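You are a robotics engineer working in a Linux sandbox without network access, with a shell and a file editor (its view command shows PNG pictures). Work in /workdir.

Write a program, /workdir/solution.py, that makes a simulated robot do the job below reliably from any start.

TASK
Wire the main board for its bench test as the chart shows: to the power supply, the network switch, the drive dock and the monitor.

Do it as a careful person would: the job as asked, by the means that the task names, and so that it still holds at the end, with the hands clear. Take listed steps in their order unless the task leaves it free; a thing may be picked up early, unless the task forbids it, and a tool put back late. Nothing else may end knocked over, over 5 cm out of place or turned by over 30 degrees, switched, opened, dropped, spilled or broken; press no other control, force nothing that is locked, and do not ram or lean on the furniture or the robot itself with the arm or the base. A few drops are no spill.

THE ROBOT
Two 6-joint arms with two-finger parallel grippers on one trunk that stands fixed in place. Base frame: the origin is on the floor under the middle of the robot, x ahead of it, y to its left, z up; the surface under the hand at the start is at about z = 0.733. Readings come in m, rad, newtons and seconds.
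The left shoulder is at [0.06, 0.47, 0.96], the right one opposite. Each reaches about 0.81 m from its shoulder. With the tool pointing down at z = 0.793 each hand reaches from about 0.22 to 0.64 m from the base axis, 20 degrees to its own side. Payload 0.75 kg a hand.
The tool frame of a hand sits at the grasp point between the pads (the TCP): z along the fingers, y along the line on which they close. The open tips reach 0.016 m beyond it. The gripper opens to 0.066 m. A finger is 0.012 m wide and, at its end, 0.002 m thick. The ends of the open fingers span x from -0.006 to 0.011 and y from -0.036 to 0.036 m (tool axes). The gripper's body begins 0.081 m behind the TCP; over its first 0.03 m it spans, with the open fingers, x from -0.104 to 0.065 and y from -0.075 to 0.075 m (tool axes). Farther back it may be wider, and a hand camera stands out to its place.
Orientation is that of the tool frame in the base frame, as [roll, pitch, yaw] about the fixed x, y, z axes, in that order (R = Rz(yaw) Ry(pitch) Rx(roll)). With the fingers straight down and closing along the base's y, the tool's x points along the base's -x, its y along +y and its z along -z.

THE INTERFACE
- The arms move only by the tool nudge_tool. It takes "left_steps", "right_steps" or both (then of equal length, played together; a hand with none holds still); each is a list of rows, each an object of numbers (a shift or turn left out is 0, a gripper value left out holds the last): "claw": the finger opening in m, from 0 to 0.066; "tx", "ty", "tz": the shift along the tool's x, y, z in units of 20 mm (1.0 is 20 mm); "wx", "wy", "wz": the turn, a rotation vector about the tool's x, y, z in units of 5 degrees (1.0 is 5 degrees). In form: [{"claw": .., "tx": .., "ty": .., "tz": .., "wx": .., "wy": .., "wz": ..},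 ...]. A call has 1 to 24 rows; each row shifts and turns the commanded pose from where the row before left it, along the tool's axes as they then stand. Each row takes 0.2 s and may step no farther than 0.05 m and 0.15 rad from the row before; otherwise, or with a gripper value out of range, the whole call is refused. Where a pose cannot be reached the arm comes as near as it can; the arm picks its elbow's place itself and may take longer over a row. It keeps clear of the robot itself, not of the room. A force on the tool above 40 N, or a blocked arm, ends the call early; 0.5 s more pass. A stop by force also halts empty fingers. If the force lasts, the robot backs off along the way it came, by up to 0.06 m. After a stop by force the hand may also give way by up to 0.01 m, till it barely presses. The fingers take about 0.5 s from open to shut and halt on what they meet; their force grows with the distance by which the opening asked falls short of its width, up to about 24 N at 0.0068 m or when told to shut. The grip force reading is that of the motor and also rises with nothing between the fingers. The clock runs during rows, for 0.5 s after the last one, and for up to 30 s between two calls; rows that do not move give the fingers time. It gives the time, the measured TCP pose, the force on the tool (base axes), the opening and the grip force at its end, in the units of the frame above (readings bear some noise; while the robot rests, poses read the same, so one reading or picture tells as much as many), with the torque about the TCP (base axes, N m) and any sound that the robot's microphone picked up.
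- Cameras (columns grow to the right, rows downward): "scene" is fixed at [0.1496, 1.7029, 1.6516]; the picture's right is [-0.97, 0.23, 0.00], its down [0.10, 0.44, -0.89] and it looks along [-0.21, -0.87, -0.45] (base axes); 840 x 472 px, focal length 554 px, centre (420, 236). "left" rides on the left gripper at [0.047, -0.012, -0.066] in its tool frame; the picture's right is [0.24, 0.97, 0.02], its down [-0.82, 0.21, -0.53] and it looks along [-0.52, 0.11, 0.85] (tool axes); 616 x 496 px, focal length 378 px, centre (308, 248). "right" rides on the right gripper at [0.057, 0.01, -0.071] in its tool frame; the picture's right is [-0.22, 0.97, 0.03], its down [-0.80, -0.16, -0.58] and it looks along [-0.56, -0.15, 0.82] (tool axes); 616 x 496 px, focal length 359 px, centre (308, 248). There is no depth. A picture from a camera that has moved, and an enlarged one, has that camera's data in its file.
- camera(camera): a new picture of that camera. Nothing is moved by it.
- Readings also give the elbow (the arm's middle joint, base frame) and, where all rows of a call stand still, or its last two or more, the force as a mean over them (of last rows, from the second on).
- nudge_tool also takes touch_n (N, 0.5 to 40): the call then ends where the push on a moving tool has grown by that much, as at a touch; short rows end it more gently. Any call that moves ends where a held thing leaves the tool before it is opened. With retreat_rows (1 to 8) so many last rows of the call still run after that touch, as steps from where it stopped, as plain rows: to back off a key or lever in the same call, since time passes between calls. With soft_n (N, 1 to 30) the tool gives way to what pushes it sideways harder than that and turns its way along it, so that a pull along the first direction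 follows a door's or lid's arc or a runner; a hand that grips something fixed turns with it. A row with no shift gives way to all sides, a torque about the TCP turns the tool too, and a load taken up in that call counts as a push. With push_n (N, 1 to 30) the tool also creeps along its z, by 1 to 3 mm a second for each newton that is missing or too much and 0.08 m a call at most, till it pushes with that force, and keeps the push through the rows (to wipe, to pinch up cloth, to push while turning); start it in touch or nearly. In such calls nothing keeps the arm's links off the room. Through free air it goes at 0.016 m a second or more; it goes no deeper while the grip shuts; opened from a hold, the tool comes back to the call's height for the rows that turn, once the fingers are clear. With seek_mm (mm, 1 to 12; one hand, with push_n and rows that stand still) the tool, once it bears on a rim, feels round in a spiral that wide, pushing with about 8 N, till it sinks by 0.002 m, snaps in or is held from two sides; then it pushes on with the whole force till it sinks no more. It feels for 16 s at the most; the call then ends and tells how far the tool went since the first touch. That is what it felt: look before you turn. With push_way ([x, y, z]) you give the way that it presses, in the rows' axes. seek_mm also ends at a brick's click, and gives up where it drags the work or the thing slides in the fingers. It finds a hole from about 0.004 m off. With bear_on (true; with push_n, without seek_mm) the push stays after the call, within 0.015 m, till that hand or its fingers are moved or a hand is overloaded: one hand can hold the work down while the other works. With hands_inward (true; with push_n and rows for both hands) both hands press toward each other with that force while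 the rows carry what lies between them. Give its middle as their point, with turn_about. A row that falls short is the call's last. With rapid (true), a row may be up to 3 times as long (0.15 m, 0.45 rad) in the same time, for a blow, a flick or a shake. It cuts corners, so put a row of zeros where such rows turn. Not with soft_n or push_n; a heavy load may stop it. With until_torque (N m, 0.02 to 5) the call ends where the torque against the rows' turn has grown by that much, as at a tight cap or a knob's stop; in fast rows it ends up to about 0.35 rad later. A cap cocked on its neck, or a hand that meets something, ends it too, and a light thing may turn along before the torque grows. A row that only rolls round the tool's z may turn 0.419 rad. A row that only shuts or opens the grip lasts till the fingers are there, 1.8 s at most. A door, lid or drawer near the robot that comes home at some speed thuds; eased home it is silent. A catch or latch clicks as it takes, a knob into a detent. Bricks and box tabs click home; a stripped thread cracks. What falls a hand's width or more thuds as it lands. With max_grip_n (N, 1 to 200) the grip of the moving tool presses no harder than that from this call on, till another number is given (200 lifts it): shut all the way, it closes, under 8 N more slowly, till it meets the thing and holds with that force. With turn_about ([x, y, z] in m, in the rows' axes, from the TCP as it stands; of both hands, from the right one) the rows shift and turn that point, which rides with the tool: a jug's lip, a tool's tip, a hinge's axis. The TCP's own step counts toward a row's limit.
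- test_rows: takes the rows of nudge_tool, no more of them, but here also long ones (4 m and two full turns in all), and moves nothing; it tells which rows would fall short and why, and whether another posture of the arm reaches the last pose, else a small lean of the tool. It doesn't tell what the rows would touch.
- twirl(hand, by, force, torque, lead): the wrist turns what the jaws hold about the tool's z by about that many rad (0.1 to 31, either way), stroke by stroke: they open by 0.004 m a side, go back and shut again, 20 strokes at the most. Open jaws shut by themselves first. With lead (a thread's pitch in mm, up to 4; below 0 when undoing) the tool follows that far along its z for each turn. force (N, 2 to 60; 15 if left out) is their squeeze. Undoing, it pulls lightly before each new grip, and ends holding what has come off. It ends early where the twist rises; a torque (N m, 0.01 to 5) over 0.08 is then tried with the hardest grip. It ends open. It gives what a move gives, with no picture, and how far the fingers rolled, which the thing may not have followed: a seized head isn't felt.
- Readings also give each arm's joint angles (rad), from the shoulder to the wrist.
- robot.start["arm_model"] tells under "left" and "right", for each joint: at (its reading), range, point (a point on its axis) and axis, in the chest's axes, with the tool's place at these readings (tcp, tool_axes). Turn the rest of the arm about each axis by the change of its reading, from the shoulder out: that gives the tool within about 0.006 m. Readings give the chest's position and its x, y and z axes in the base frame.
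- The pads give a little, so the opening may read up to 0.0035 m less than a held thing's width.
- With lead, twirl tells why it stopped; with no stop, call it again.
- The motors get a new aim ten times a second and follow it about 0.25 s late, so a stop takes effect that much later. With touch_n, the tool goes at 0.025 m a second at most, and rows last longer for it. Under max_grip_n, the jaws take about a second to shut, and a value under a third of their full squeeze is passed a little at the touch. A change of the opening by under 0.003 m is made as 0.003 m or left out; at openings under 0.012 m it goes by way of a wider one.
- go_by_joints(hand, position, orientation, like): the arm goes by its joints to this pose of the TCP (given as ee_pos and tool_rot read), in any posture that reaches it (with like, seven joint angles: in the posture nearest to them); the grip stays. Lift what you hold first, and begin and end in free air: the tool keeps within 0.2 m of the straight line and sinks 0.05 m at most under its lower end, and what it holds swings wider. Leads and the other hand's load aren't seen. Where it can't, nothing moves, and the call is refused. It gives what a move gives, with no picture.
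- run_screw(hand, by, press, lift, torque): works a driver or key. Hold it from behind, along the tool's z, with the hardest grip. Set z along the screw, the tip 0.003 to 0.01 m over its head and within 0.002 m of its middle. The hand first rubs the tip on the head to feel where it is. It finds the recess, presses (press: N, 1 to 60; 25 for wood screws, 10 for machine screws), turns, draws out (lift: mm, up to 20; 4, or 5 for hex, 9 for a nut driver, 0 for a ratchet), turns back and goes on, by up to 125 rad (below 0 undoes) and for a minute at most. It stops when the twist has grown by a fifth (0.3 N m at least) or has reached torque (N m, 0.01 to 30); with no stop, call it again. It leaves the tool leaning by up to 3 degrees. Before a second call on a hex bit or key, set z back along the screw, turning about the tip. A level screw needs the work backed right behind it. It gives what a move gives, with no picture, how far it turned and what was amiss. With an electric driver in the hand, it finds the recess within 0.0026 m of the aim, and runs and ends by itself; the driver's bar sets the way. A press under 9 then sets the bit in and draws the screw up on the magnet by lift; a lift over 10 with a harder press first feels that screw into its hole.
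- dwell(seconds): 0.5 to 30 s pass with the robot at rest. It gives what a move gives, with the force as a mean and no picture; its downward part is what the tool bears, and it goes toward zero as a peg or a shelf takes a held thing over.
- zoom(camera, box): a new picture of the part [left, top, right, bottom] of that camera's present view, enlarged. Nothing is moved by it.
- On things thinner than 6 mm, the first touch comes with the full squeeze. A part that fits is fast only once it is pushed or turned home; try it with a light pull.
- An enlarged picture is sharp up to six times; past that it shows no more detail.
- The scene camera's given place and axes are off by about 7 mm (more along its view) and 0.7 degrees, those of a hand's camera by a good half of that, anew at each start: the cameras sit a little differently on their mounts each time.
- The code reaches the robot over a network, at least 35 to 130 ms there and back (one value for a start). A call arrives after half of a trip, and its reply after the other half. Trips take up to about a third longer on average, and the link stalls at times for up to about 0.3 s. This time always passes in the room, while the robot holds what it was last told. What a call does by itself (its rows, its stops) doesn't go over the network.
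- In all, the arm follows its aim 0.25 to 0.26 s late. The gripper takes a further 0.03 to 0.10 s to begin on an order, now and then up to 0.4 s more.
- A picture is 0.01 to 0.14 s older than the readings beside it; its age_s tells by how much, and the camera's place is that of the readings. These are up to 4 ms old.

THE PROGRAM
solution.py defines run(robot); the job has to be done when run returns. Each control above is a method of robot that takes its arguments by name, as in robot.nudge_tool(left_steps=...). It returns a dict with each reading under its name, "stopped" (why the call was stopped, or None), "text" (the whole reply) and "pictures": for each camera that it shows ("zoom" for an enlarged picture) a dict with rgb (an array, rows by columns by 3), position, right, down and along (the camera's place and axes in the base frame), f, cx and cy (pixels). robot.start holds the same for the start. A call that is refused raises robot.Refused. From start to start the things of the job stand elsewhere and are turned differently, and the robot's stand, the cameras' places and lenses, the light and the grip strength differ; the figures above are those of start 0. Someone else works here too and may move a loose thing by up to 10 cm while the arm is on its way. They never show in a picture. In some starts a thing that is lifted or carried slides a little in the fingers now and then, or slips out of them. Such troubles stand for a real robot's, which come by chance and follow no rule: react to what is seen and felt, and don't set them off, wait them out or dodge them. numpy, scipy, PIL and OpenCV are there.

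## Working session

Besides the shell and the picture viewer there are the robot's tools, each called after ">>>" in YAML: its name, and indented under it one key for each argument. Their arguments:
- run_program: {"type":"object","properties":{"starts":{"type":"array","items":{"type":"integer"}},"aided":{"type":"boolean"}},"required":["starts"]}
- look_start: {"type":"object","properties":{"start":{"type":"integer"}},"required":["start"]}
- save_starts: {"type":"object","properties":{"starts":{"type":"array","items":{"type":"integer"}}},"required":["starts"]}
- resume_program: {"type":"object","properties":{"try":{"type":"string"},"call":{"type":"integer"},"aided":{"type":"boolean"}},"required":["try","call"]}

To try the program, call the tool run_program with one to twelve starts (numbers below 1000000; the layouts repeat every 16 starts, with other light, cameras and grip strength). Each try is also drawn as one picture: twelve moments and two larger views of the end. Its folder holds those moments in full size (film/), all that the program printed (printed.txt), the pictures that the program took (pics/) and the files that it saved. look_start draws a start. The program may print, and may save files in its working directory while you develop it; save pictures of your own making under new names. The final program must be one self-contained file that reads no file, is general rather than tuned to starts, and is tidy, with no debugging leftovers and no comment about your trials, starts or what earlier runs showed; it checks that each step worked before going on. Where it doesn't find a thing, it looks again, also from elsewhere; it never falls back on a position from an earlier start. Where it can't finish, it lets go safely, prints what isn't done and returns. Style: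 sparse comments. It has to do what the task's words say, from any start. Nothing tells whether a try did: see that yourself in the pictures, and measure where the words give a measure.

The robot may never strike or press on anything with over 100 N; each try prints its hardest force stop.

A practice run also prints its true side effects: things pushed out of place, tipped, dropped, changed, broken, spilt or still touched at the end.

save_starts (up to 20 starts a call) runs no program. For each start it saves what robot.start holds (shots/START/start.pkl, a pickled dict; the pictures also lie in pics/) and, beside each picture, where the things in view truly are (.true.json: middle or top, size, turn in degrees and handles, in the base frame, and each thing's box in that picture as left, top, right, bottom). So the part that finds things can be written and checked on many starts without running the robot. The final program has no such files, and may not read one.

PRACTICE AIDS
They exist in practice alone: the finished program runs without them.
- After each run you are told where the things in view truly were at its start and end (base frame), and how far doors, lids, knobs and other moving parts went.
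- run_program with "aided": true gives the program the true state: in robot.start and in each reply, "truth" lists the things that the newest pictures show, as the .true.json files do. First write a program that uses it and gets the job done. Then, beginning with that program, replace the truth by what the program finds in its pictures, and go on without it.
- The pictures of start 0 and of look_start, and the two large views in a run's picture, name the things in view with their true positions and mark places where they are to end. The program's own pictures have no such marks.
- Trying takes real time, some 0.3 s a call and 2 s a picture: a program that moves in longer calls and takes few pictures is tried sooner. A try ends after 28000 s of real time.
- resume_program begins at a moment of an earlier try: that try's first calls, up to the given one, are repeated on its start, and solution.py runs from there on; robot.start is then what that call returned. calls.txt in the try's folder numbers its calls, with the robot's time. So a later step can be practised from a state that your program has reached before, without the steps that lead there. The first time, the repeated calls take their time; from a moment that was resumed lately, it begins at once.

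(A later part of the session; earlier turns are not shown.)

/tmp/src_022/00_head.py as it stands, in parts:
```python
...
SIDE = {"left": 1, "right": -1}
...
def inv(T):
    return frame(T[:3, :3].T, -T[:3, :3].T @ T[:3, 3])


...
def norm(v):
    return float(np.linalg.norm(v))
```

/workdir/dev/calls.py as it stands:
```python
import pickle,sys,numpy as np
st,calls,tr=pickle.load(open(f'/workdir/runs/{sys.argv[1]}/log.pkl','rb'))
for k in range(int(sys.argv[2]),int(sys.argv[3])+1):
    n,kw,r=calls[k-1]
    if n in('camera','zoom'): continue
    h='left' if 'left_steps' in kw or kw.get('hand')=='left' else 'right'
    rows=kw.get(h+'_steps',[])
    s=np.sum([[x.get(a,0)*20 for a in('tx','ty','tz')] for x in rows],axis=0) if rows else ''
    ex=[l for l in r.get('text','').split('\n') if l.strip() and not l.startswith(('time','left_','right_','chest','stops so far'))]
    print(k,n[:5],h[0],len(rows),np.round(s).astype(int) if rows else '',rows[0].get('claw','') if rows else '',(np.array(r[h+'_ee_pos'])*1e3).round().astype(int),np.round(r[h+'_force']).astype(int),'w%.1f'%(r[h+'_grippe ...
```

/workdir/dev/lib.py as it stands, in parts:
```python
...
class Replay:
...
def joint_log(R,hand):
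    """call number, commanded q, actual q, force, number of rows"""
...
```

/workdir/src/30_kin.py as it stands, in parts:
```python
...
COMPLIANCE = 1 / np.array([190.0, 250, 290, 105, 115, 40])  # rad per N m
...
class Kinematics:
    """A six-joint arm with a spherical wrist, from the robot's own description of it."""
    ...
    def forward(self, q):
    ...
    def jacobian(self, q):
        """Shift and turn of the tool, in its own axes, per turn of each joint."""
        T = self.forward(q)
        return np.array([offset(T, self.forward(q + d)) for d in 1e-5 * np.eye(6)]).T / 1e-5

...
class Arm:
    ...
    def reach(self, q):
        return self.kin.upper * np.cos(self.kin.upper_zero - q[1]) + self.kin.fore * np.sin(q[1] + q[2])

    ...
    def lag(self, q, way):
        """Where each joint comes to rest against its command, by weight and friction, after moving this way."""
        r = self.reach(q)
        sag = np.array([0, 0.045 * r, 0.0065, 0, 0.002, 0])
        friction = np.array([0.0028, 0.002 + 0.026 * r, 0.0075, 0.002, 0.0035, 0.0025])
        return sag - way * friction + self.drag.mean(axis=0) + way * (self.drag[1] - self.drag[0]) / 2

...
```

```bash
cd /workdir; cat src/20_plug.py
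```

```text
# ---------------------------------------------------------------- plugs and fingers

# Weights on log R, G, B that rise on a plug, and how far below the plug's own value its edge lies.
TINT = {
    "red": ((1, -1, 0), 0.2, 0.8),
    "yellow": ((0.3, 0.7, -1), 0.35, 0.8),
    "blue": ((-1, 0, 1.25), 0.17, 0.47),
    "white": ((2.2, 0, -1.2), 0.3, 0.7),
}
RELIEF = (10, 4.12, 3.0)
OPEN = 0.066
FINGERTIP = np.array([2.8, 0, 15]) * MM
FINGER_END = np.array([(-10.5, 2.3, -10), (-2.2, 0, 15), (7.8, 0, 15), (7.8, 1.5, 15), (11.8, 10.4, -5)]) * MM


def middle_of(plug):
    return apply(plug, (-15 * MM, 0, 0))


def ring(x, radius, n=36):
    a = np.linspace(0, 2 * np.pi, n, endpoint=False)
    return np.c_[np.full(n, x), radius * np.cos(a), radius * np.sin(a)]


@functools.cache
def plug_parts(colour):
    """Convex point clouds of a plug's body, its strain relief and its metal tip."""
    length, width, height = CHART[colour].body
    arc = np.linspace(0, np.pi / 2, 5)
    if colour == "red":
        body = np.vstack([ring(x + sign * 0.9 * (np.sin(a) - 1), width / 2 + 0.9 * (np.cos(a) - 1))
                          for x, sign in ((0, 1), (-length, -1)) for a in arc])
    else:
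        corner = np.array([(np.sin(a), np.cos(a) * np.cos(b), np.cos(a) * np.sin(b)) for a in arc for b in arc])
        corner = 2 * (corner - 1) + np.array([length, width, height]) / 2
        body = np.vstack([corner * (x, y, z) for x in (1, -1) for y in (1, -1) for z in (1, -1)])
        body[:, 0] -= length / 2
    relief = np.vstack([ring(-length, RELIEF[1]), ring(-length - RELIEF[0], RELIEF[2])])
    y, z = np.divide(CHART[colour].hole, 2) - 0.5
    return body * MM, relief * MM, np.array(list(itertools.product((0, CHART[colour].tip), (-y, y), (-z, z)))) * MM


def along_path(points, spacing):
    """Evenly spaced points on a polyline, with the direction at each."""
    run = np.r_[0, np.cumsum(np.linalg.norm(np.diff(points, axis=0), axis=1))]
    at = np.arange(spacing / 2, run[-1], spacing)
    k = np.searchsorted(run, at) - 1
    way = (points[k + 1] - points[k]) / (run[k + 1] - run[k])[:, None]
    return points[k] + way * (at - run[k])[:, None], way


def normals_of(view, T, points, way):
    d = view.project(T, points + 0.1 * MM * way) - view.project(T, points)
    return np.c_[d[:, 1], -d[:, 0]] / (np.linalg.norm(d, axis=1, keepdims=True) + 1e-12)


def plug_outline(view, colour, T):
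    """Points on the plug's outline and their outward normals in the picture."""
    clouds = plug_parts(colour)
    pixels = [view.project(T, cloud).astype(np.float32) for cloud in clouds]
    hulls = [cv2.convexHull(uv, returnPoints=False)[:, 0] for uv in pixels]
    margin = 0.8 * MM * view.f / max(T[2, 3], 0.02)
    points, normals = [], []
    for k in (0, 1):
        p, way = along_path(clouds[k][np.r_[hulls[k], hulls[k][0]]], MM)
        free = abs(way[:, 0]) >= 0.9 * k
        for other, gap in [(1 - k, margin), (2, 0)][:1 + (colour == "white")]:
            hull = pixels[other][hulls[other]]
            free &= [cv2.pointPolygonTest(hull, tuple(uv), True) < -gap for uv in view.project(T, p)]
        points.append(p[free])
        normals.append(normals_of(view, T, p, way)[free])
    return np.vstack(points), np.vstack(normals)


def sample(image, uv):
    uv = np.asarray(uv, np.float32)
    return cv2.remap(image, uv[..., 0], uv[..., 1], cv2.INTER_LINEAR, borderMode=cv2.BORDER_REPLICATE)


def find_edges(view, field, uv, normals, reach, sharp=None):
    """Where the field falls along each normal, in pixels from uv, and whether it does."""
    t = np.arange(-round(reach) - 6, round(reach) + 7)
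    rays = uv[:, None] + t[:, None] * normals[:, None]
    profile = sample(field, rays)
    fall = (profile[:, :-4] - profile[:, 4:]) * (0.5 + 0.5 * profile[:, :-4])
    j = (fall[:, 4:-4] * (1 - 0.5 * (t[6:-6] / (reach + 1)) ** 2)).argmax(axis=1) + 4
    rows = np.arange(len(uv))
    found = (fall[rows, j] > 0.22) & view.inside(uv, 3)
    if sharp is not None:
        colours = sample(sharp, rays)
        fall = np.linalg.norm(colours[:, 1:-3] - colours[:, 3:-1], axis=2)
        j = j - 2 + fall[rows[:, None], j[:, None] + np.arange(-2, 3)].argmax(axis=1)
    return t[j + 2] + vertex(fall[rows, j - 1], fall[rows, j], fall[rows, j + 1]), found


def ramp(value, zero, one):
    return np.clip((value - zero) / (one - zero), 0, 1)


def behind_fingers(mount, opening, points):
    """Which of these points, given in the camera's axes, the fingers hide."""
    lens, points = mount[:3, 3], apply(mount, points)
    z = np.arange(14.8, -50, -2)[:, None] * MM
    share = (z - lens[2]) / (points[:, 2] - lens[2])
    rays = (points - lens)[:, :2] + (0, 0.7 * MM * np.sign(lens[1]))
    x, y = np.moveaxis(lens[:2] + share[..., None] * rays, -1, 0) / MM
    up, out = 15 - z / MM, abs(y) - opening / 2 / MM
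    inside = (x > -2.2 - 0.33 * up) & (x < 8.2 + 0.2 * up) & (out > 0.1 * up) & (out < 1.8 + 0.445 * up)
    return (inside & (share > 0) & (share < 1)).any(axis=0)


def plug_field(view, colour, T):
    """1 where the picture has the colour of the plug that is thought to be at T, else 0."""
    weights, near, far = TINT[colour]
    logs = np.log(blur(view.rgb, 0.8) + (100 if colour == "red" else 15))
    tint = logs @ np.float32(weights)
    length, _, height = CHART[colour].body
    spots = np.array([[(-x * length, y, height / 2) for x in np.linspace(0.2, 0.85, 8)] for y in (-3, 0, 3)])
    uv = view.project(T, spots * MM)
    own = np.percentile(sample(tint, uv), 30 if colour == "red" else 60)
    unit = {"red": max(0.33, own), "yellow": max(1, own / 1.1)}.get(colour, 1)
    if colour == "white":
        rear = view.project(T, np.array([[(-length, y, z) for y in (-8, -6, 6, 8)] for z in (0, 3)]) * MM)
        top, back = uv.mean(axis=(0, 1)), rear.mean(axis=(0, 1))
        rearward = ramp(np.indices(tint.shape[::-1]).T @ (back - top), top @ (back - top), back @ (back - top))
        own = own + rearward * np.clip(np.median(sample(tint, rear)) + 0.15 - own, -0.6, 0)
    field = ramp(tint, own - far * unit, own - near * unit)
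    if colour == "white":
        warmth = logs[..., 0] - logs[..., 2]
        field *= ramp(warmth - np.median(sample(warmth, uv)), 0.5, 0.25)
    return field.astype(np.float32)


def fit_plug(view, colour, guess, slack, scale=None, reach=3, rear_only=False, gripped=False, mask=0):
    """Pose of a plug in the camera (nominal scale) and the share of its outline that was found.

    With the true scale given, what the fingers hide is left out. Reflections spoil the outline, too: that
    of the front near a socket, and that of a round plug between the fingers.
    """
    T = guess
    sharp = blur(view.rgb, 0.7)
    for stage, span in enumerate((reach, reach, reach * 0.7, 1.5, 1.5, 1.0, 0.7, 0.7)):
        if T[2, 3] < 0.03:
            return guess, 0.0
        if stage in (0, 3):
            field = np.maximum(plug_field(view, colour, T), mask if colour == "white" else 0)
        per_mm = view.f * MM / T[2, 3]
        points, normals = plug_outline(view, colour, T)
        x = points[:, 0] / MM
        spoilt = rear_only & (x > -11) | (gripped and colour == "red") & (abs(x + 17) < 8)
        enough = 0.7 * np.sum(~spoilt)
        if scale:
            spoilt |= behind_fingers(view.arm.mount, view.opening, apply(T, points) * scale)
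        points, normals = points[~spoilt], normals[~spoilt]
        error, found = find_edges(view, field, view.project(T, points), normals, max(2.5, span * per_mm),
                                  sharp if stage > 3 else None)
        J = np.einsum("nk,nkj->nj", normals, view.jacobian(T, points))
        T = robust_step(J[found], error[found], max(0.6, 0.2 * span * per_mm), T, guess, slack)
    return T, np.sum(found & (abs(error) < max(1.0, 0.3 * per_mm))) / max(len(points), enough)


def colour_masks(view, mat):
    """Soft masks of the four lead colours, judged against the colour of the mat."""
    r, g, b = np.moveaxis(np.log(blur(view.rgb, 0.8) + 12) - np.log(mat + 12), 2, 0)
    warm, green = r - b, g - (r + b) / 2
    masks = {
        "red": np.minimum(ramp(r - g, 0.45, 0.75), ramp(green, -0.05, -0.2)),
        "yellow": np.minimum(ramp(g - b, 0.5, 0.8), ramp(r - g, -0.1, 0.05)),
        "blue": np.minimum(ramp(warm, -0.2, -0.45), ramp(b, -0.9, -0.6)),
        "white": np.min([ramp(r + 1.2 * warm, 0.35, 0.65), ramp(warm, 0.02, 0.1), ramp(warm, 0.7, 0.55),
                         ramp(r, -0.1, 0.1)], axis=0),
    }
    return {colour: mask.astype(np.float32) for colour, mask in masks.items()}


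def best_cover(view, colour, mask, poses):
    """Of these poses, each shifted about on the table, the one whose outline suits the mask, with its score."""
    steps = np.arange(-12, 13, 2) * MM
    shifts = np.array([(x, y, 0) for x in steps for y in steps]) @ view.pose[:3, :3]
    best = (-1, None)
    for T in poses:
        points, normals = plug_outline(view, colour, T)
        uv = view.project(np.eye(4), apply(T, points)[::2] + shifts[:, None])
        out = normals[::2] * 2 * MM * view.f / T[2, 3]
        score = (sample(mask, uv - out) - 0.8 * sample(mask, uv + out)).mean(axis=1)
        if score.max() > best[0]:
            best = (score.max(), frame(p=shifts[score.argmax()]) @ T)
    return best


def foot_of(colour, plug, scale=1.0):
    return apply(plug, np.vstack(plug_parts(colour)) * scale)[:, 2].min()


def fit_tilted(view, camera, table_z, colour, mask, near, scale=None):
    """Fits a plug that is seen about where near is, but which its lead may have lifted or rolled."""
    ray, poses = middle_of(near) - camera[:3, 3], []
    rolls = (0,) if colour == "red" else (0, 22, -22)
    for swing, pitch, roll in itertools.product(range(-36, 37, 12), (0, 12, 24), rolls):
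        T = frame(turn([0, pitch * DEG, 0]) @ turn([roll * DEG, 0, 0])) @ shift(15 * MM)
        spot = camera[:3, 3] + ray * (table_z - foot_of(colour, T) - camera[2, 3]) / ray[2]
        poses.append(inv(camera) @ upright(spot, heading_of(near) + swing * DEG) @ T)
    T = best_cover(view, colour, mask, poses)[1]
    return fit_plug(view, colour, T, (3, 3, 1.5, 0.1 if colour == "red" else 8, 6, 8), scale, mask=mask)


def lying_plugs(view, camera, table_z, colour, mask, allowed, tilted):
    """World poses (nominal scale) of the plugs of one colour that lie on the table, with their quality."""
    length, width, height = CHART[colour].body
    z = table_z + height / 2 * MM
    corner = camera[:2, 3] + 0.2 * camera[:2, 2] - 0.3
    to_camera = inv(camera)
    H = view.K @ np.c_[to_camera[:3, :2] * MM, apply(to_camera, (*corner, z))]
    top = cv2.warpPerspective(mask, H, (600, 600), flags=cv2.INTER_LINEAR | cv2.WARP_INVERSE_MAP)
    thick = cv2.distanceTransform((top > 0.5).astype(np.uint8), cv2.DIST_L2, 5)
    thickest = cv2.dilate(thick, np.ones((15, 15)))
    rows, columns = np.nonzero((thick > 0.33 * width) & (thick > thickest - 1) & (thickest < 20))
    spots = np.c_[corner + np.c_[columns, rows] * MM, np.full(len(rows), z)][np.argsort(-thick[rows, columns])]
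    spots = spots[allowed(spots) & (apply(to_camera, spots)[:, 2] > 0.06)]
    plugs = []
    for _ in range(12):
        if not len(spots):
            break
        poses = [to_camera @ upright(spots[0], a * DEG) @ shift(length / 2 * MM) for a in range(0, 360, 10)]
        score, T = best_cover(view, colour, mask, poses)
        spots = spots[np.linalg.norm(spots - spots[0], axis=1) > 0.014]
        if score < 0.4:
            continue
        T, quality = fit_plug(view, colour, T, (5, 5, 0.5, 1.5, 1, 8), mask=mask)
        if quality < 0.8 and tilted:
            other, better = fit_tilted(view, camera, table_z, colour, mask, camera @ T)
            if better > quality + 0.08:
                T, quality = other, better - 0.08
        if quality > 0.45 or score > 0.55:
            plug = camera @ T
            local = apply(inv(plug), spots) / MM
            spots = spots[(abs(local[:, 0] + length / 2 + 4) > length / 2 + 8) | (abs(local[:, 1]) > width / 2 + 3)]
            plugs.append((plug, quality))
    return plugs


def fit_fingers(view, bright, guess, opening):
    """Pose of the tool in the camera, from the dark fingertips in front of the brightest background seen."""
    field = ramp(np.log(blur(bright, 0.8) + 15), np.log(55), np.log(135)).astype(np.float32)
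    path = FINGER_END + (0, opening / 2, 0)
    points, way = (np.vstack(part) for part in zip(along_path(path[::-1], MM), along_path(path * (1, -1, 1), MM)))
    normals = -normals_of(view, guess, points, way)
    steps = np.arange(-9, 9.1, 1) * MM
    shifts = np.array([(x, y, z) for x in steps for y in steps for z in steps[::3]])
    uv = view.project(np.eye(4), apply(guess, points) + shifts[:, None])
    score = (sample(field, uv + 4 * normals) - sample(field, uv - 4 * normals)).mean(axis=1)
    T = frame(p=shifts[score.argmax()]) @ guess
    for span in (8, 6, 4, 3, 3):
        error, found = find_edges(view, 1 - field, view.project(T, points), normals, span, np.dstack([bright] * 2))
        J = np.einsum("nk,nkj->nj", normals, view.jacobian(T, points))
        T = robust_step(J[found], error[found], 0.25 * span, T, guess, (3, 3, 3, 0.1, 0.1, 0.1))
    return T, float(np.mean(found & (abs(error) < 1.5)))
```

```bash
cd /workdir/dev; cat > ent.py <<'E'
import sys,re,glob
TIP={'red':9,'yellow':13,'blue':9,'white':9}
for d in sorted(sum([glob.glob('/workdir/runs/'+a+'*') for a in sys.argv[1:]],[])):
    L=[' '.join(l.split()).replace('[ ','[').replace(' ]',']') for l in open(d+'/notes.txt')]
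    s=1; seqs=[]; cur=None; ln=None
    for l in L:
        w=l.split()
        if len(w)<2: continue
        if w[1]=='survey': s=float(w[3])/100
        if w[1]=='=====': end=w[-2:]; cur=None; ln=None
        if w[1]=='plan': arm=w[2][0].upper()+w[6][:-3]
        g=[[float(x) for x in a.split()] for a in re.findall(r'\[([-\d. ]*)\]',l)]
        if w[1]=='line': ln=g[0]; cur=None
        if w[1]=='f' and ln:
            if cur is None: cur=[]; seqs.append((w[0],end,arm,ln,cur,TIP[end[1]]*s))
            cur.append((float(w[2]),g[1],g[2]))
    out=[]
    for k,end,arm,ln,cur,tip in seqs:
        n=next((i for i,c in enumerate(cur) if c[1][0]+tip>3.2),None)
        first=next((c for c in cur if c[1][0]+tip>-.8),cur[-1])
        if n is None or n>5:
            c=cur[n-1 if n else -1]
            print(d[-2:],k,end[1][0]+end[0][:2],arm,'line',ln[1:3],'rim',first[1][1:3],'FAIL' if n is None else 'in',n or len(cur),'%.0fN'%c[0],'x%.1f'%(c[1][0]+tip),c[1][1:])
        else: out.append('%s%.1f,%.1f'%(end[1][0],*first[1][1:3]))
    print('   easy:',' '.join(out))
E
python3 ent.py 024
```

```text
32 93 rsu L25 line [0.3, -0.8] rim [-0.4, -0.3] in 6 6N x2.6 [-0.4, -0.3, -0.1, -0.3]
32 160 wmo R20 line [-0.4, 0.4] rim [-0.3, 0.1] in 6 6N x3.1 [0.1, 0.1, 0.1, -0.1]
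32 338 bbo R20 line [-0.5, -1.1] rim [0.1, -0.0] FAIL 11 11N x0.9 [0.8, -0.1, 0.0, 0.3]
32 369 bbo R20 line [-0.1, -0.5] rim [0.2, 0.0] in 18 12N x3.0 [0.3, 0.3, -0.4, -0.8]
32 794 bdo R20 line [-0.2, -0.1] rim [-0.2, 0.2] in 7 5N x2.8 [0.4, 0.1, -0.5, 0.4]
32 880 wbo R15 line [0.4, 0.7] rim [0.0, 0.2] in 10 7N x2.7 [0.2, 0.5, 0.3, -0.5]
32 1236 rbo L0 line [0.7, 0.5] rim [1.0, -1.7] in 11 6N x3.0 [-0.9, -0.4, 0.1, -0.4]
   easy: y0.7,0.2
33 69 ybo R35 line [-0.3, -0.5] rim [-0.8, -0.6] in 13 8N x3.0 [0.4, 0.5, 0.1, -0.2]
33 444 bbo R20 line [-0.5, 0.8] rim [1.0, -0.0] FAIL 11 10N x0.7 [0.7, 0.0, 0.1, 0.1]
33 471 bbo R20 line [0.2, -0.0] rim [1.1, 0.4] FAIL 11 11N x0.2 [1.3, 0.1, 0.1, 0.3]
33 498 bbo R20 line [0.5, 0.8] rim [1.2, 0.6] FAIL 11 10N x0.9 [0.5, 0.5, 0.1, 0.3]
33 529 bbo R20 line [0.1, 1.1] rim [1.4, 0.2] FAIL 11 9N x0.1 [1.2, -0.1, 0.0, 0.3]
33 560 bbo R20 line [-0.8, -0.1] rim [0.3, -0.4] FAIL 11 9N x0.8 [0.5, -0.0, -0.0, 0.1]
33 643 bbo R20 line [-0.2, 0.6] rim [0.5, -0.0] FAIL 11 10N x0.8 [0.5, -0.1, 0.1, 0.1]
33 670 bbo R20 line [-0.7, 0.3] rim [0.4, 0.3] in 20 15N x2.6 [0.2, -0.3, -0.1, -1.0]
33 857 rbo L30 line [0.1, -0.6] rim [-0.3, -0.2] in 10 3N x2.9 [-0.4, -0.2, 0.2, -0.0]
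33 975 rsu L30 line [-0.1, 0.2] rim [-0.7, -1.4] in 12 9N x2.6 [0.3, 0.8, 0.0, 0.7]
33 1213 wmo R20 line [-0.5, -0.1] rim [-0.1, 0.3] in 10 5N x3.0 [0.2, 0.3, -0.2, 0.3]
33 1312 bdo R20 line [-0.0, -0.1] rim [1.5, 0.4] in 10 7N x2.5 [0.3, 0.2, 0.4, 0.2]
33 1412 wbo R20 line [-0.3, 0.1] rim [0.6, 0.0] in 24 14N x3.2 [0.2, 0.4, -0.2, -1.5]
   easy: y-0.1,-0.2
34 98 ybo L25 line [-0.2, -0.9] rim [0.1, 0.5] in 6 3N x2.4 [-0.1, 0.2, 0.2, 0.3]
34 321 bbo R30 line [0.8, -0.3] rim [1.2, 0.5] FAIL 11 11N x0.3 [0.8, 0.2, 0.1, 0.2]
34 348 bbo R30 line [0.7, 0.2] rim [1.2, 0.3] in 20 21N x2.7 [0.1, -1.5, -0.2, 0.1]
34 402 bbo R30 line [-0.3, 0.2] rim [0.8, 0.9] in 20 19N x2.8 [0.8, 0.4, 0.0, -0.3]
34 574 bdo R20 line [-0.6, -0.3] rim [0.4, 0.3] in 15 12N x2.7 [0.4, 0.2, 0.2, -0.0]
34 780 rsu L25 line [-0.0, -0.4] rim [0.1, 0.0] in 7 5N x2.6 [0.1, 0.3, 0.2, -0.1]
34 1050 wmo R25 line [-0.0, -0.0] rim [0.5, 0.3] in 6 4N x2.4 [0.4, 0.2, 0.1, 0.0]
   easy: y-0.0,-0.6
35 115 ybo L20 line [0.5, -0.4] rim [0.1, -0.2] in 8 7N x2.8 [-0.1, 0.1, -0.1, 0.3]
35 333 bbo R30 line [-0.0, -0.0] rim [0.6, -0.1] in 35 18N x3.1 [-0.4, -0.0, -0.2, 2.4]
35 527 wmo R20 line [-0.4, 0.3] rim [0.1, 0.2] in 10 7N x3.0 [0.3, 0.4, 0.2, 0.0]
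35 647 rbo L20 line [-0.3, -1.1] rim [0.8, -1.8] in 8 5N x2.4 [-0.5, -0.5, 0.3, -0.2]
35 793 rsu L10 line [-0.0, -0.7] rim [-0.0, 0.0] in 7 3N x1.6 [0.1, -0.2, -0.2, -0.4]
35 940 bdo R20 line [0.3, -0.7] rim [0.0, 0.1] in 14 7N x2.8 [0.3, 0.0, 0.3, 0.4]
35 1183 rsu L30 line [0.2, -0.4] rim [-0.4, -0.2] in 10 5N x3.1 [-1.0, -0.5, 0.2, 0.6]
   easy: y-0.2,-0.2
37 88 ybo L20 line [-1.0, 0.3] rim [1.2, 0.9] in 8 7N x2.7 [-0.3, 0.1, 0.1, 0.0]
37 642 bbo R35 line [0.1, -0.3] rim [0.0, 1.5] in 20 19N x2.3 [0.2, 1.3, -0.0, 0.3]
37 905 bdo R25 line [-0.3, -0.7] rim [1.5, -0.5] in 10 6N x2.6 [0.2, -0.4, -0.0, 0.8]
37 994 wbo R20 line [0.1, -0.8] rim [1.1, 0.3] FAIL 11 10N x0.4 [0.6, 0.6, 0.1, 0.2]
37 1023 wbo R20 line [-0.3, -0.8] rim [3.1, -0.3] FAIL 1 1N x0.3 [3.1, -0.3, 0.0, 0.8]
37 1030 wbo R20 line [-0.4, -0.5] rim [0.2, -0.1] in 20 18N x2.7 [-0.1, -1.4, 0.2, 0.0]
   easy: y1.3,-1.4 r0.3,0.4 r-0.6,0.7 w-1.0,1.3
38 180 bbo R20 line [-0.7, -0.3] rim [-0.9, -0.5] in 14 12N x3.0 [-0.3, -0.5, -0.3, 0.1]
38 744 wmo R20 line [-1.0, 0.1] rim [0.6, 0.3] in 11 8N x3.0 [0.2, 0.1, -0.0, 0.3]
38 849 bdo R20 line [-0.5, -0.7] rim [-0.9, 0.1] in 14 11N x2.9 [0.2, 0.1, 0.3, -0.3]
38 958 wbo R10 line [1.0, -0.5] rim [-0.3, -0.1] in 15 16N x3.1 [-0.0, -0.2, -0.2, 0.4]
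   easy: y0.6,0.3 y-0.2,-0.3 r0.0,0.2 r0.9,-1.4
39 89 bbo R40 line [0.6, -0.8] rim [1.9, 0.0] in 18 14N x2.4 [0.6, 1.6, 0.4, -0.3]
39 234 bdo R20 line [-0.8, -0.9] rim [-0.7, -1.3] in 20 13N x3.1 [-0.4, -1.8, 0.5, 0.9]
39 373 rsu L25 line [0.5, -0.5] rim [1.9, -1.6] in 7 3N x3.0 [-0.2, -0.1, 0.1, -0.6]
39 571 ysw L20 line [-0.8, 0.9] rim [0.6, 0.1] in 8 6N x3.2 [-0.1, 0.2, -0.2, -0.4]
39 689 wbo R20 line [-0.3, -0.5] rim [-0.4, -0.4] FAIL 11 9N x0.8 [0.3, 0.6, -0.2, 0.4]
39 720 wbo R20 line [0.7, -0.2] rim [0.8, -0.7] FAIL 11 11N x1.2 [-0.2, -0.4, 0.2, -0.4]
39 749 wbo R20 line [-1.0, -0.3] rim [0.9, 0.8] in 20 12N x2.8 [0.3, 0.1, -0.1, -0.7]
39 884 wmo R25 line [0.2, -0.1] rim [-0.5, -0.1] in 9 9N x3.1 [0.2, -0.1, 0.2, -0.1]
39 993 ybo L35 line [-1.1, 0.1] rim [0.7, -0.9] in 6 3N x3.0 [-0.3, -0.2, 0.3, 0.4]
   easy: r1.7,-0.8
40 350 bbo L30 line [0.7, 0.8] rim [-0.6, 0.1] in 9 9N x2.1 [-0.6, -0.0, -0.1, 0.2]
40 444 bdo R40 line [-0.8, 0.4] rim [0.7, 0.3] in 16 11N x2.9 [0.4, 0.3, 0.2, -0.1]
40 766 rsu L15 line [-0.3, -0.6] rim [-1.2, -0.4] in 7 7N x1.8 [-0.8, -0.5, 0.1, -0.3]
40 1002 wbo R40 line [-0.4, 0.2] rim [1.1, -0.6] FAIL 11 10N x1.1 [-0.3, -0.5, 0.3, 0.1]
40 1029 wbo R40 line [0.9, -1.0] rim [1.3, 0.1] in 19 14N x3.1 [0.6, -0.7, -0.1, 0.1]
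40 1141 wmo R25 line [0.2, -0.9] rim [0.3, -0.2] in 12 7N x3.0 [0.1, -0.1, 0.0, 1.0]
   easy: y0.2,0.6 y0.9,0.1 r-0.1,-0.1
```

```bash
cd /workdir/dev; cat > pu.py <<'E'
# push log with the true plug against the true device: RUN from to [every]
import pickle,sys,re,numpy as np
d=f'/workdir/runs/{sys.argv[1]}'; st,calls,tr=pickle.load(open(d+'/log.pkl','rb')); a,b=map(int,sys.argv[2:4]); ev=int(sys.argv[4]) if len(sys.argv)>4 else 1
n=0
for l in open(d+'/notes.txt'):
    l=' '.join(l.split()).replace('[ ','[').replace(' ]',']'); w=l.split()
    if len(w)<2 or not w[0].isdigit(): continue
    k=int(w[0])
    if w[1]=='=====' and k<=b: name,col=w[-2:]
    if not a<=k<=b: continue
    if w[1] in('f','pull'):
        n+=1
        if n%ev: continue
        g=re.findall(r'\[([^\]]*)\]',l); T=calls[k-1][2].get('truth') or []; h=calls[k-1][1]['camera']; p=calls[k-2][2][h+'_ee_pos']
        P=[t for t in T if t['name']==col+' plug']; D=[t for t in T if name in t['name']]
        t=min(P,key=lambda t:np.linalg.norm(np.subtract(t['centre'],p))) if P else None
        tt=''
        if t:
            yaw,tilt=t['yaw'],t['tilt']
            if yaw>0: yaw-=180; tilt=180-tilt
            tt='| z%.0f p%d'%(t['centre'][2]*1e3,tilt-90)+(' y%.0f'%(yaw-D[0]['yaw']) if D else '')
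        print(k,w[2]+('w' if len(calls[k-2][1][h+'_steps'])>4 else ''),f'[{g[0]}] [{g[1]}] [%s]'%' '.join('%.0f'%float(x) for x in g[2].split()),'s'+w[-3][:-1],tt)
    elif w[1] in('!','SETBACK'): print(l[:60])
E
python3 pu.py 024_start37 640 730 2; python3 pu.py 024_start37 760 825 2; python3 pu.py 024_start35 333 436 3
```

```text
644 2 [-4 -6 3] [-9.2 -1.3 -1.5 0.1 -0.2] [20 -3 -7] s0.0 | z779 p-1 y0
648 4 [-1 -2 0] [-8.6 -0.4 -0.5 0.1 -0.4] [20 -3 -7] s-0.1 | z780 p2 y-1
652 6 [-8 -9 0] [-8.6 -0.4 -0.5 0.1 -0.2] [20 -2 -7] s-0.1 | z780 p2 y-1
656 7 [-9 -10 -2] [-8.2 -0.3 -0.4 0.1 -0.1] [20 -2 -7] s-0.1 | z780 p2 y-1
660 9 [-11 -10 -1] [-7.8 0.1 -0.4 0.1 -0.1] [20 -2 -7] s-0.1 | z780 p2 y0
664 3 [-9 -10 2] [-7.6 0.2 -0.5 0. -0.3] [20 -2 -7] s-0.1 | z780 p2 y-1
668 7 [-8 -7 -2] [-7.4 0.4 -0.5 0.1 -0.2] [20 -2 -7] s-0.1 | z780 p1 y-1
672 12w [-6 -4 -1] [-7.2 0.3 -0.5 -0.2 0.4] [20 -2 -7] s-0.1 | z780 p2 y0
677 16w [-10 -3 0] [-7. 0.1 0.3 -0.3 0.2] [20 -2 -7] s-0.1 | z781 p0 y0
683 19 [-14 -10 0] [-6.7 0.2 1.3 -0. 0.3] [20 -2 -7] s-0.1 | z781 p-1 y0
689 22 [-23 -17 8] [-4.7 0.6 1.3 0. -0.9] [21 -2 -7] s-0.2 | z781 p-2 y-2
690 ! hold lost
698 9w [2 9 -1] [-4.6 0.5 -0. -0.3 0.2] [21 -2 -7] s-0.5 | z780 p1 y-1
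702 13w [-11 -7 2] [-4.6 0.5 -0. -0.2 -0.1] [21 -2 -7] s-0.5 | z780 p1 y-1
706 16w [-18 -14 2] [-4.5 0.5 0.3 -0. -0.7] [21 -3 -6] s-0.5 | z781 p0 y-1
710 20w [-6 7 2] [-4.4 0.5 0.2 -0.3 -0.6] [21 -3 -6] s-0.6 | z781 p0 y-1
714 24w [-12 -4 2] [-4.2 0.4 0.1 -0.3 -0.1] [21 -3 -6] s-0.6 | z780 p1 y-1
718 28w [-10 0 4] [-4.2 0.4 0.1 -0.1 -0.3] [22 -2 -6] s-0.6 | z781 p1 y-1
722 32w [-13 -5 4] [-3.9 0.4 0.1 -0.3 -0.4] [21 -2 -6] s-0.6 | z780 p1 y-1
726 36w [-17 -10 2] [-3.7 0.4 -0.2 -0.3 0.] [21 -3 -6] s-0.8 | z780 p1 y0
730 40w [-15 -7 5] [-3.6 0.5 0. -0.2 -0.6] [21 -2 -6] s-0.7 | z780 p1 y-1
730 SETBACK the plug did not go home
770 4 [-16 -16 6] [-4.4 0.8 0.6 0.4 -0.6] [22 -3 -6] s-0.1 | z781 p-1 y-2
774 8w [1 8 -2] [-4.4 0.7 0.6 0.1 -0.4] [22 -2 -6] s-0.1 | z781 p0 y-2
778 12 [-17 -15 4] [-4.3 0.8 -1. 0.1 -0.3] [22 -3 -6] s-0.2 | z780 p3 y-2
783 16w [-19 -16 -1] [-4.2 0.9 -0.7 0.3 -0.1] [22 -3 -6] s-0.3 | z780 p2 y-2
787 ! hold lost
793 7 [-2 3 -3] [-4.2 0.9 -1.1 0.2 -0.4] [21 -3 -6] s-0.3 | z780 p3 y-2
797 11w [0 7 -4] [-4.1 0.9 -1.1 -0.2 -0.1] [21 -3 -6] s-0.4 | z780 p3 y-2
801 15w [-23 -17 3] [-4.1 1. -0.7 0.4 -0.3] [22 -3 -6] s-0.4 | z780 p2 y-2
805 19w [-3 3 -2] [-3.8 0.9 -0.7 -0.4 0.2] [21 -3 -6] s-0.5 | z780 p2 y-2
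809 23w [-16 -11 1] [-3.7 1. -0.7 0. 0.] [21 -3 -6] s-0.6 | z780 p2 y-2
813 27w [-12 -3 2] [-3.5 1. -0.7 -0.2 -0.5] [21 -2 -6] s-0.6 | z780 p2 y-3
817 30w [-10 3 6] [-3.3 1.1 -1.1 -0.1 -0.4] [21 -2 -6] s-0.9 | z780 p3 y-3
821 34 [-13 -7 4] [-2. 1.1 0.2 0.1 -0.7] [21 -2 -6] s-1.1 | z781 p0 y-3
822 ! heard: snap
337 2 [-1 1 0] [-7.7 0.9 -0. -0.1 -0.2] [-24 1 0] s0.0 | z785 p0 y0
343 6 [-4 0 1] [-7.5 0.7 -0.1 -0.1 0.1] [-24 1 0] s0.1 | z785 p0 y0
349 8 [-6 -2 0] [-7.3 0.5 -0.1 -0. 0.4] [-24 1 0] s0.0 | z785 p0 y0
355 3 [-9 -9 2] [-6.8 -0.7 -0.1 0.1 -0.1] [-24 2 0] s0.1 | z785 p0 y0
361 8w [-16 -13 5] [-6. 0.2 -0.1 0.1 -0.2] [-24 1 0] s0.1 | z785 p0 y0
368 14w [-14 -8 3] [-5.7 0.2 -0.9 -0.1 -0.1] [-24 1 0] s0.0 | z784 p1 y0
375 ! hold lost
381 7 [6 10 -8] [-5.7 0.1 -0.8 0.1 0.] [-24 2 0] s0.0 | z784 p1 y0
387 10 [-13 -9 0] [-5.7 0.1 -0.1 -0.1 -0.6] [-20 0 1] s-0.1 | z785 p0 y-1
393 9 [-11 -8 0] [-5.7 0.2 -0. 0. -1.5] [-6 -1 4] s-0.1 | z785 p0 y-2
399 11 [-16 -9 1] [-5.6 -0.1 -0. -0. 0.3] [6 -0 6] s-0.0 | z785 p0 y0
405 16 [-17 -8 -2] [-5.5 -0.4 0. 0.1 2.1] [15 11 2] s-0.1 | z785 p0 y2
411 19 [-3 5 1] [-5.3 -0.3 -0. -0.2 1.9] [26 22 -4] s-0.2 | z785 p0 y2
417 25 [-9 1 6] [-2.9 0.4 -3. 0.3 -0.5] [29 24 -5] s-0.5 | z783 p5 y-2
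423 28 [-4 7 8] [-2.1 0.4 -3.7 -0.3 -0.6] [29 24 -5] s-1.0 | z782 p7 y-2
429 34 [-6 4 10] [-1.6 0.4 -3.2 0. -0.7] [29 24 -5] s-1.3 | z783 p5 y-2
432 ! heard: snap
436 3 [16 19 -7] [2.4 0.1 -1.3 -0. 1.4] [27 23 -4] s-1.8 | z784 p2 y0
```

```bash
cd /workdir/dev; cat > t.py <<'E'
exec(open('lib.py').read())
for d,a,b in (('024_start37',731,736),('024_start35',470,476),('024_start33',310,316)):
    R=Replay('/workdir/runs/'+d); K={h:Kinematics(R.start['arm_model'][h],np.array(R.start['chest position'])) for h in SIDE}
    for t in R.trace:
        if a<=t[-1]<=b: print(d[-2:],t[-1],t[1],'miss mm',((K[t[1]].forward(t[6])-K[t[1]].forward(t[3]))[:3,3]*1e3).round(0))
E
python3 t.py; cd ..; for s in 32 33 34 35 37 38 39 40; do grep -B2 "hold lost" runs/024_start$s/notes.txt | tr -s ' ' | grep -v "^--\| f " | tr '\n' ' ' | sed 's/hold lost/\n/g'; done; python3 dev/calls.py 024_start37 719 733 0
```

```text
37 733 right miss mm [-1.  1.  1.]
37 734 right miss mm [-0. -2.  1.]
37 736 right miss mm [-2. -1.  0.]
35 473 right miss mm [-3.  0. -2.]
35 474 right miss mm [-1. -0.  3.]
35 476 right miss mm [-2.  1.  0.]
33 313 right miss mm [-0.  1. -1.]
33 314 right miss mm [-0.  0.  1.]
33 316 left miss mm [-0.  0.  0.]
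168 brace 7.00 [-4.45 9.32 3.55] [ 1.1 1.2 23.4] 168 ! 
 143 brace 7.00 [-6.71 7.94 3.59] [-4.3 -3.1 23.2] 143 ! 
 456 brace 7.00 [-7.11 -7.73 4.24] [-4.6 2.9 25.9] 456 ! 
 375 brace 7.00 [-6.55 -7.63 3.85] [-6.7 4.8 26.2] 375 ! 
 690 brace 7.00 [-6.3 -8.01 3.47] [ 1.2 -1.5 23.8] 690 ! 
 787 brace 6.95 [-5.5 -8.36 3.65] [ 1.3 -0.4 22.3] 787 ! 
 719 nudge r 7 [ 1 -2 -2]  [477 -10 796] [-14  -7   2] w16.8 
721 nudge r 8 [ 0 -1 -3]  [477 -10 796] [-13  -6   4] w16.8 
723 nudge r 8 [ 1 -1 -2]  [477 -10 796] [-17 -12   5] w16.8 
725 nudge r 8 [ 1 -2 -2]  [477 -10 796] [-16 -11   2] w16.8 
727 nudge r 8 [ 1 -2 -2]  [477 -10 796] [-16 -12   2] w16.8 
729 nudge r 8 [ 1 -2 -2]  [477 -10 796] [-14  -8   5] w16.8 
731 nudge r 1 [ 17  21 -17]  [477 -10 796] [2 6 3] w16.8 
732 nudge r 2 [0 0 0] 0.0278 [476  -9 794] [2 4 0] w27.8 
733 nudge r 7 [-24  -3 -66]  [458 -10 857] [ 7 10 -4] w27.8 
```

```bash
cd /workdir/dev; cat > t.py <<'E'
exec(open('lib.py').read())
np.set_printoptions(precision=1)
for d,h,a,b,ev in (('024_start37','right',660,730,4),('024_start35','right',400,432,4),('024_start37','left',100,150,5)):
    R=Replay('/workdir/runs/'+d); arm,L=joint_log(R,h); L=[e for e in L if a<=e[0]<=b]
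    print(d,L[0][2].round(2))
    for k,qc,q,F,n,M in L[::ev]:
        T=arm.kin.forward(q); J=arm.kin.jacobian(q); tau=-J.T@np.r_[T[:3,:3].T@F,T[:3,:3].T@M]
        print(k,n,'dq',((qc-q)*1e3).round().astype(int),'K dq',(qc-q+arm.lag(q,0))/COMPLIANCE,'tau',tau,'M',M,'off %.0f'%(norm((arm.kin.forward(qc)-T)[:3,3])*1e3))
E
python3 t.py | tr -s ' '
```

```text
024_start37 [ 1. 0.9 1.1 -0.7 0.9 1.3]
661 1 dq [-19 -21 -24 -26 -5 0] K dq [-3.6 0.8 -5.1 -2.7 -0.3 -0. ] tau [ 0.1 -4.9 -6. -1.6 -2.7 -0.1] M [0.2 0.3 0. ] off 30
669 5 dq [-25 -26 -17 -19 -10 -5] K dq [-4.8 -0.4 -3.2 -2. -0.9 -0.2] tau [-0.6 -2.3 -4. -1. -2.3 -0. ] M [-0.2 0. -0.1] off 31
679 7 dq [-43 -17 -26 -19 -1 4] K dq [-8.2 1.9 -5.7 -2. 0.1 0.2] tau [-2.6 -1.7 -2.8 -1.2 -1.1 -0. ] M [ 0. 0.1 -0. ] off 36
691 1 dq [ 1 -26 -9 -1 -1 -4] K dq [ 0.1 -0.4 -0.9 -0.1 0.1 -0.1] tau [ 0.1 -0.8 -1.3 -0.4 -0.6 -0.1] M [0.2 0. 0.1] off 21
701 5 dq [-32 -15 -22 -12 -2 -7] K dq [-6.1 2.4 -4.6 -1.3 -0. -0.3] tau [-2. -0.6 -2.8 -0.9 -1.6 0. ] M [ 0.1 -0.1 0.1] off 28
709 7 dq [-44 -31 -9 -13 -13 -16] K dq [-8.3 -1.7 -0.8 -1.4 -1.2 -0.6] tau [-5.4 1.5 1.2 -0.7 0.9 -0.1] M [-0.2 0. -0.3] off 37
717 7 dq [-50 -16 -16 -22 -10 -5] K dq [-9.4 2.2 -2.7 -2.3 -0.9 -0.2] tau [-4. 1.1 -0.7 -1. -0.7 -0.1] M [-0.2 0.2 -0.3] off 37
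725 8 dq [-49 -15 -19 -20 -8 0] K dq [-9.2 2.3 -3.7 -2.1 -0.7 -0. ] tau [-2.7 -1.7 -4.6 -1.5 -2.6 -0. ] M [-0. 0. -0.] off 37
024_start35 [ 0.9 0.9 1.1 -0.4 0.8 0.9]
400 1 dq [-26 -13 -26 -13 -4 3] K dq [-4.9 2.9 -5.8 -1.3 -0.3 0.1] tau [-1.7 -2.5 -5.1 -0.9 -2.9 0.1] M [ 0.1 -0. 0.1] off 27
408 3 dq [-41 -17 -23 -18 -5 4] K dq [-7.8 2.2 -4.7 -1.9 -0.4 0.2] tau [-2.3 -3.4 -5.1 -1.3 -3.2 0. ] M [-0. 0.2 0. ] off 36
416 3 dq [-44 -22 -5 -18 -28 -13] K dq [-8.3 1.1 0.5 -1.9 -3. -0.5] tau [-4.2 3.2 1. -0.8 -0.7 -0.2] M [-0.2 0.1 -0.3] off 37
424 3 dq [-44 -27 8 -22 -33 -8] K dq [-8.4 0. 4.2 -2.3 -3.5 -0.3] tau [-3.7 3.1 0.9 -0.8 -0.7 -0.1] M [-0.2 0.3 -0.1] off 37
432 3 dq [-43 -27 10 -15 -25 -2] K dq [-8.1 -0. 4.9 -1.6 -2.6 -0.1] tau [-1.7 -1.1 -2.3 -0.8 -2.2 -0. ] M [0.1 0.1 0.1] off 34
024_start37 [ 0.9 0.9 1.1 -0.3 1. 1.3]
101 1 dq [-19 -13 -10 -17 -9 0] K dq [-3.6 2.8 -0.9 -1.8 -0.8 0. ] tau [ 0.1 -2. -5. -0.7 -3.4 -0.1] M [-0.2 -0. 0.1] off 19
112 5 dq [-37 -14 -21 -14 -5 -5] K dq [-7.1 2.8 -4.2 -1.4 -0.3 -0.2] tau [-2.1 -3.2 -4.4 -1.2 -2.4 0. ] M [0.1 0.1 0. ] off 29
127 3 dq [-45 -15 -15 -15 -19 -9] K dq [-8.6 2.4 -2.5 -1.6 -1.9 -0.4] tau [-3.1 -0.7 -3.3 -1.3 -2.6 -0.1] M [0.3 0.2 0.2] off 33
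142 3 dq [-43 -15 -17 -20 -24 -10] K dq [-8.1 2.6 -3.2 -2.1 -2.6 -0.4] tau [-3.7 0.5 -2.6 -1.3 -2.5 -0.1] M [0.3 0.2 0.2] off 34
```

```bash
cd /workdir/dev; cat > t.py <<'E'
exec(open('lib.py').read())
np.set_printoptions(precision=2)
for d,h in (('024_start37','right'),('024_start37','left'),('024_start35','right'),('024_start38','left')):
    R=Replay('/workdir/runs/'+d); arm,L=joint_log(R,h)
    D=[]
    for k,qc,q,F,n,M in L:
        if abs(qc-q).max()>.2: continue
        T=arm.kin.forward(q); J=arm.kin.jacobian(q); Jb=np.vstack([T[:3,:3]@J[:3],T[:3,:3]@J[3:]]); D.append((Jb,qc-q,arm.reach(q),np.r_[F,M],q,k))
    Jb=np.array([x[0] for x in D]); dq=np.array([x[1] for x in D]); r=np.array([x[2] for x in D]); W=np.array([x[3] for x in D]); q=np.array([x[4] for x in D])
    tau=-np.einsum('nij,ni->nj',Jb,W)
    o=[]
    for j in range(6):
        A=np.c_[dq[:,j],r,np.ones(len(r))]; c=np.linalg.lstsq(A,tau[:,j],rcond=None)[0]; o.append('%.0f(%.2f)'%(c[0],np.std(A@c-tau[:,j])))
    print(d,h,len(D),'6D:',*o)
    P=np.linalg.pinv(np.transpose(Jb[:,:3],(0,2,1)))
    A=np.concatenate([P*dq[:,None,:],P[:,:,1:3]*r[:,None,None],P[:,:,1:3]],axis=2).reshape(-1,10); c=np.linalg.lstsq(A,-W[:,:3].ravel(),rcond=None)[0]; print('   3D',c[:6].round(),np.std(A@c+W[:,:3].ravel()).round(2))
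    e=np.array([0,3,6,10,15,20,25,30,35,40,45,60])*1e-3; s=np.sign(dq[:,0]); i=np.digitize(abs(dq[:,0]),e)
    print('   tau0 by |dq0|',['%.0f:%.1f(%.1f)'%(abs(dq[i==b,0]).mean()*1e3,(tau[:,0]*s)[i==b].mean(),(tau[:,0]*s)[i==b].std()) for b in range(1,12) if (i==b).sum()>1])
E
python3 t.py | tr -s ' ' | tr -d "',"
```

```text
024_start37 right 436 6D: 60(0.63) 192(2.51) 234(1.73) 41(0.37) 101(1.38) 1(0.05)
 3D [ 50. 187. 149. 232. 178. 0.] 3.43
 tau0 by |dq0| [1:0.1(0.5) 4:0.0(0.5) 8:0.2(0.6) 12:0.5(0.5) 17:0.7(0.5) 22:1.4(0.7) 27:1.5(0.8) 33:2.1(0.8) 37:2.2(0.8) 43:2.4(1.1) 49:3.3(0.9)]
024_start37 left 351 6D: 64(0.59) 207(2.33) 231(1.56) 54(0.43) 53(1.15) 1(0.06)
 3D [ 57. 179. 155. 223. 139. -0.] 3.45
 tau0 by |dq0| [1:-0.0(0.5) 4:0.0(0.6) 8:0.1(0.5) 12:0.8(0.6) 18:1.1(0.9) 24:1.7(0.9) 28:1.6(0.7) 32:2.1(0.5) 38:2.5(0.6) 43:2.9(0.7) 46:2.9(0.6)]
024_start35 right 366 6D: 63(0.55) 169(2.74) 246(1.55) 37(0.33) 87(1.55) 2(0.06)
 3D [ 62. 175. 188. 90. 116. -0.] 3.52
 tau0 by |dq0| [2:0.1(0.4) 4:0.1(0.5) 8:0.4(0.5) 12:0.6(0.5) 18:0.6(0.7) 22:1.1(0.4) 27:1.6(0.3) 33:2.0(0.5) 37:2.7(0.9) 43:3.4(1.1)]
024_start38 left 378 6D: 62(0.66) 197(2.29) 258(1.17) 53(0.37) 73(1.17) 1(0.05)
 3D [ 63. 184. 178. 164. 121. 0.] 2.95
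 tau0 by |dq0| [1:0.1(0.5) 4:0.2(0.6) 8:0.2(0.6) 12:0.5(0.8) 17:1.3(0.9) 22:1.6(0.7) 27:2.1(0.6) 33:1.9(0.6) 37:1.6(0.3)]
```

```bash
cd /workdir/dev; cat > t.py <<'E'
exec(open('lib.py').read())
np.set_printoptions(precision=2)
for d,h in (('024_start37','right'),('024_start38','left')):
    R=Replay('/workdir/runs/'+d); arm,L=joint_log(R,h)
    D=[]
    for k,qc,q,F,n,M in L:
        if abs(qc-q).max()>.2 or norm(M)>.7: continue
        T=arm.kin.forward(q); J=arm.kin.jacobian(q); Jb=np.vstack([T[:3,:3]@J[:3],T[:3,:3]@J[3:]])
        qr=np.delete(R.calls[k-1][2][h+'_joint angles'],2)
        D.append((Jb,qc-q,np.r_[F,M],q,k,qr-q,(arm.kin.forward(qc)-T)[:3,3]))
    Jb,dq,W,q,ks,dr,off=(np.array([x[i] for x in D]) for i in range(7))
    print(d,h,'q read - mine',abs(dr).max(0).round(3))
    g1=np.cos(arm.kin.upper_zero-q[:,1]); g2=np.sin(q[:,1]+q[:,2]); gz=Jb[:,2]; one=np.ones(len(q))
    for name,n in (('3 joints',3),('6 joints',6)):
      for lam in (0,.02,.05,.1):
        Jp=Jb[:,:3,:n]; P=np.linalg.inv(Jp@Jp.transpose(0,2,1)+lam**2*np.eye(3))@Jp
        cols=[P[:,:,j]*dq[:,j:j+1] for j in range(n)]+[P[:,:,j]*f[:,None] for j,f in [(1,g1),(1,g2),(1,gz[:,1]),(2,g2),(2,gz[:,2]),(1,one),(2,one)]+[(j,gz[:,j]) for j in range(3,min(n,5))]]
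        A=np.stack(cols,2).reshape(-1,len(cols)); c=np.linalg.lstsq(A,-W[:,:3].ravel(),rcond=None)[0]; print('  ',name,lam,c[:n].round(),c[n:].round(1),np.std(A@c+W[:,:3].ravel()).round(2))
E
python3 t.py | tr -s ' ' | tr -d "',"
```

```text
024_start37 right q read - mine [0. 0. 0.01 0.01 0. 0.01]
 3 joints 0 [ 71. 117. 101.] [ -9.2 -4.9 -32.6 -3.9 -22.5 -4.3 -3.4] 4.42
 3 joints 0.02 [ 71. 118. 103.] [ -9.2 -4.9 -32.5 -3.9 -22.3 -4.3 -3.3] 4.41
 3 joints 0.05 [ 71. 125. 111.] [ -8.9 -4.7 -32. -3.7 -21.2 -4.2 -3.1] 4.37
 3 joints 0.1 [ 71. 150. 138.] [ -8.1 -4.1 -30.2 -3. -17.2 -4. -2.4] 4.26
 6 joints 0 [ 51. 178. 148. 265. 176. 0.] [ -5.8 -2.2 -23. -2.1 -14.8 -3.3 -2.1 -13.3 -0.6] 3.34
 6 joints 0.02 [ 51. 179. 150. 267. 177. 0.] [ -5.7 -2.2 -22.9 -2. -14.5 -3.3 -2.1 -13.5 -0.7] 3.33
 6 joints 0.05 [ 52. 185. 156. 274. 184. 0.] [ -5.6 -2.1 -22.7 -1.7 -13.1 -3.3 -1.9 -14.7 -0.8] 3.32
 6 joints 0.1 [ 54. 204. 178. 294. 207. 0.] [ -5.1 -1.8 -22. -0.7 -8. -3.2 -1.1 -18.7 -1.4] 3.28
024_start38 left q read - mine [0. 0. 0. 0.01 0. 0.01]
 3 joints 0 [ 71. 135. 125.] [ -1.4 3.1 -12.6 5. -8. -5.3 -5.6] 3.48
 3 joints 0.02 [ 71. 136. 126.] [ -1.3 3.1 -12.5 5. -7.9 -5.2 -5.5] 3.47
 3 joints 0.05 [ 72. 143. 133.] [ -1.1 2.9 -12.3 4.9 -7.5 -5. -5.4] 3.43
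 3 joints 0.1 [ 74. 167. 155.] [ -0.5 2.5 -11.5 4.7 -6. -4.4 -4.8] 3.32
 6 joints 0 [ 79. 184. 172. 113. 132. 0.] [ -1. 1.8 -12. 2.3 -7.5 -3.8 -3.4 -22.3 -10.3] 2.83
 6 joints 0.02 [ 80. 185. 173. 113. 133. 0.] [ -1. 1.8 -12. 2.3 -7.4 -3.8 -3.4 -22.1 -10.4] 2.82
 6 joints 0.05 [ 81. 190. 179. 111. 140. 0.] [ -1. 1.6 -12.1 2.2 -6.7 -3.6 -3.1 -21.2 -10.9] 2.8
 6 joints 0.1 [ 84. 208. 201. 104. 163. 0.] [ -1. 1.2 -12.5 2. -4.3 -3.2 -2.2 -17.8 -12.6] 2.74
```

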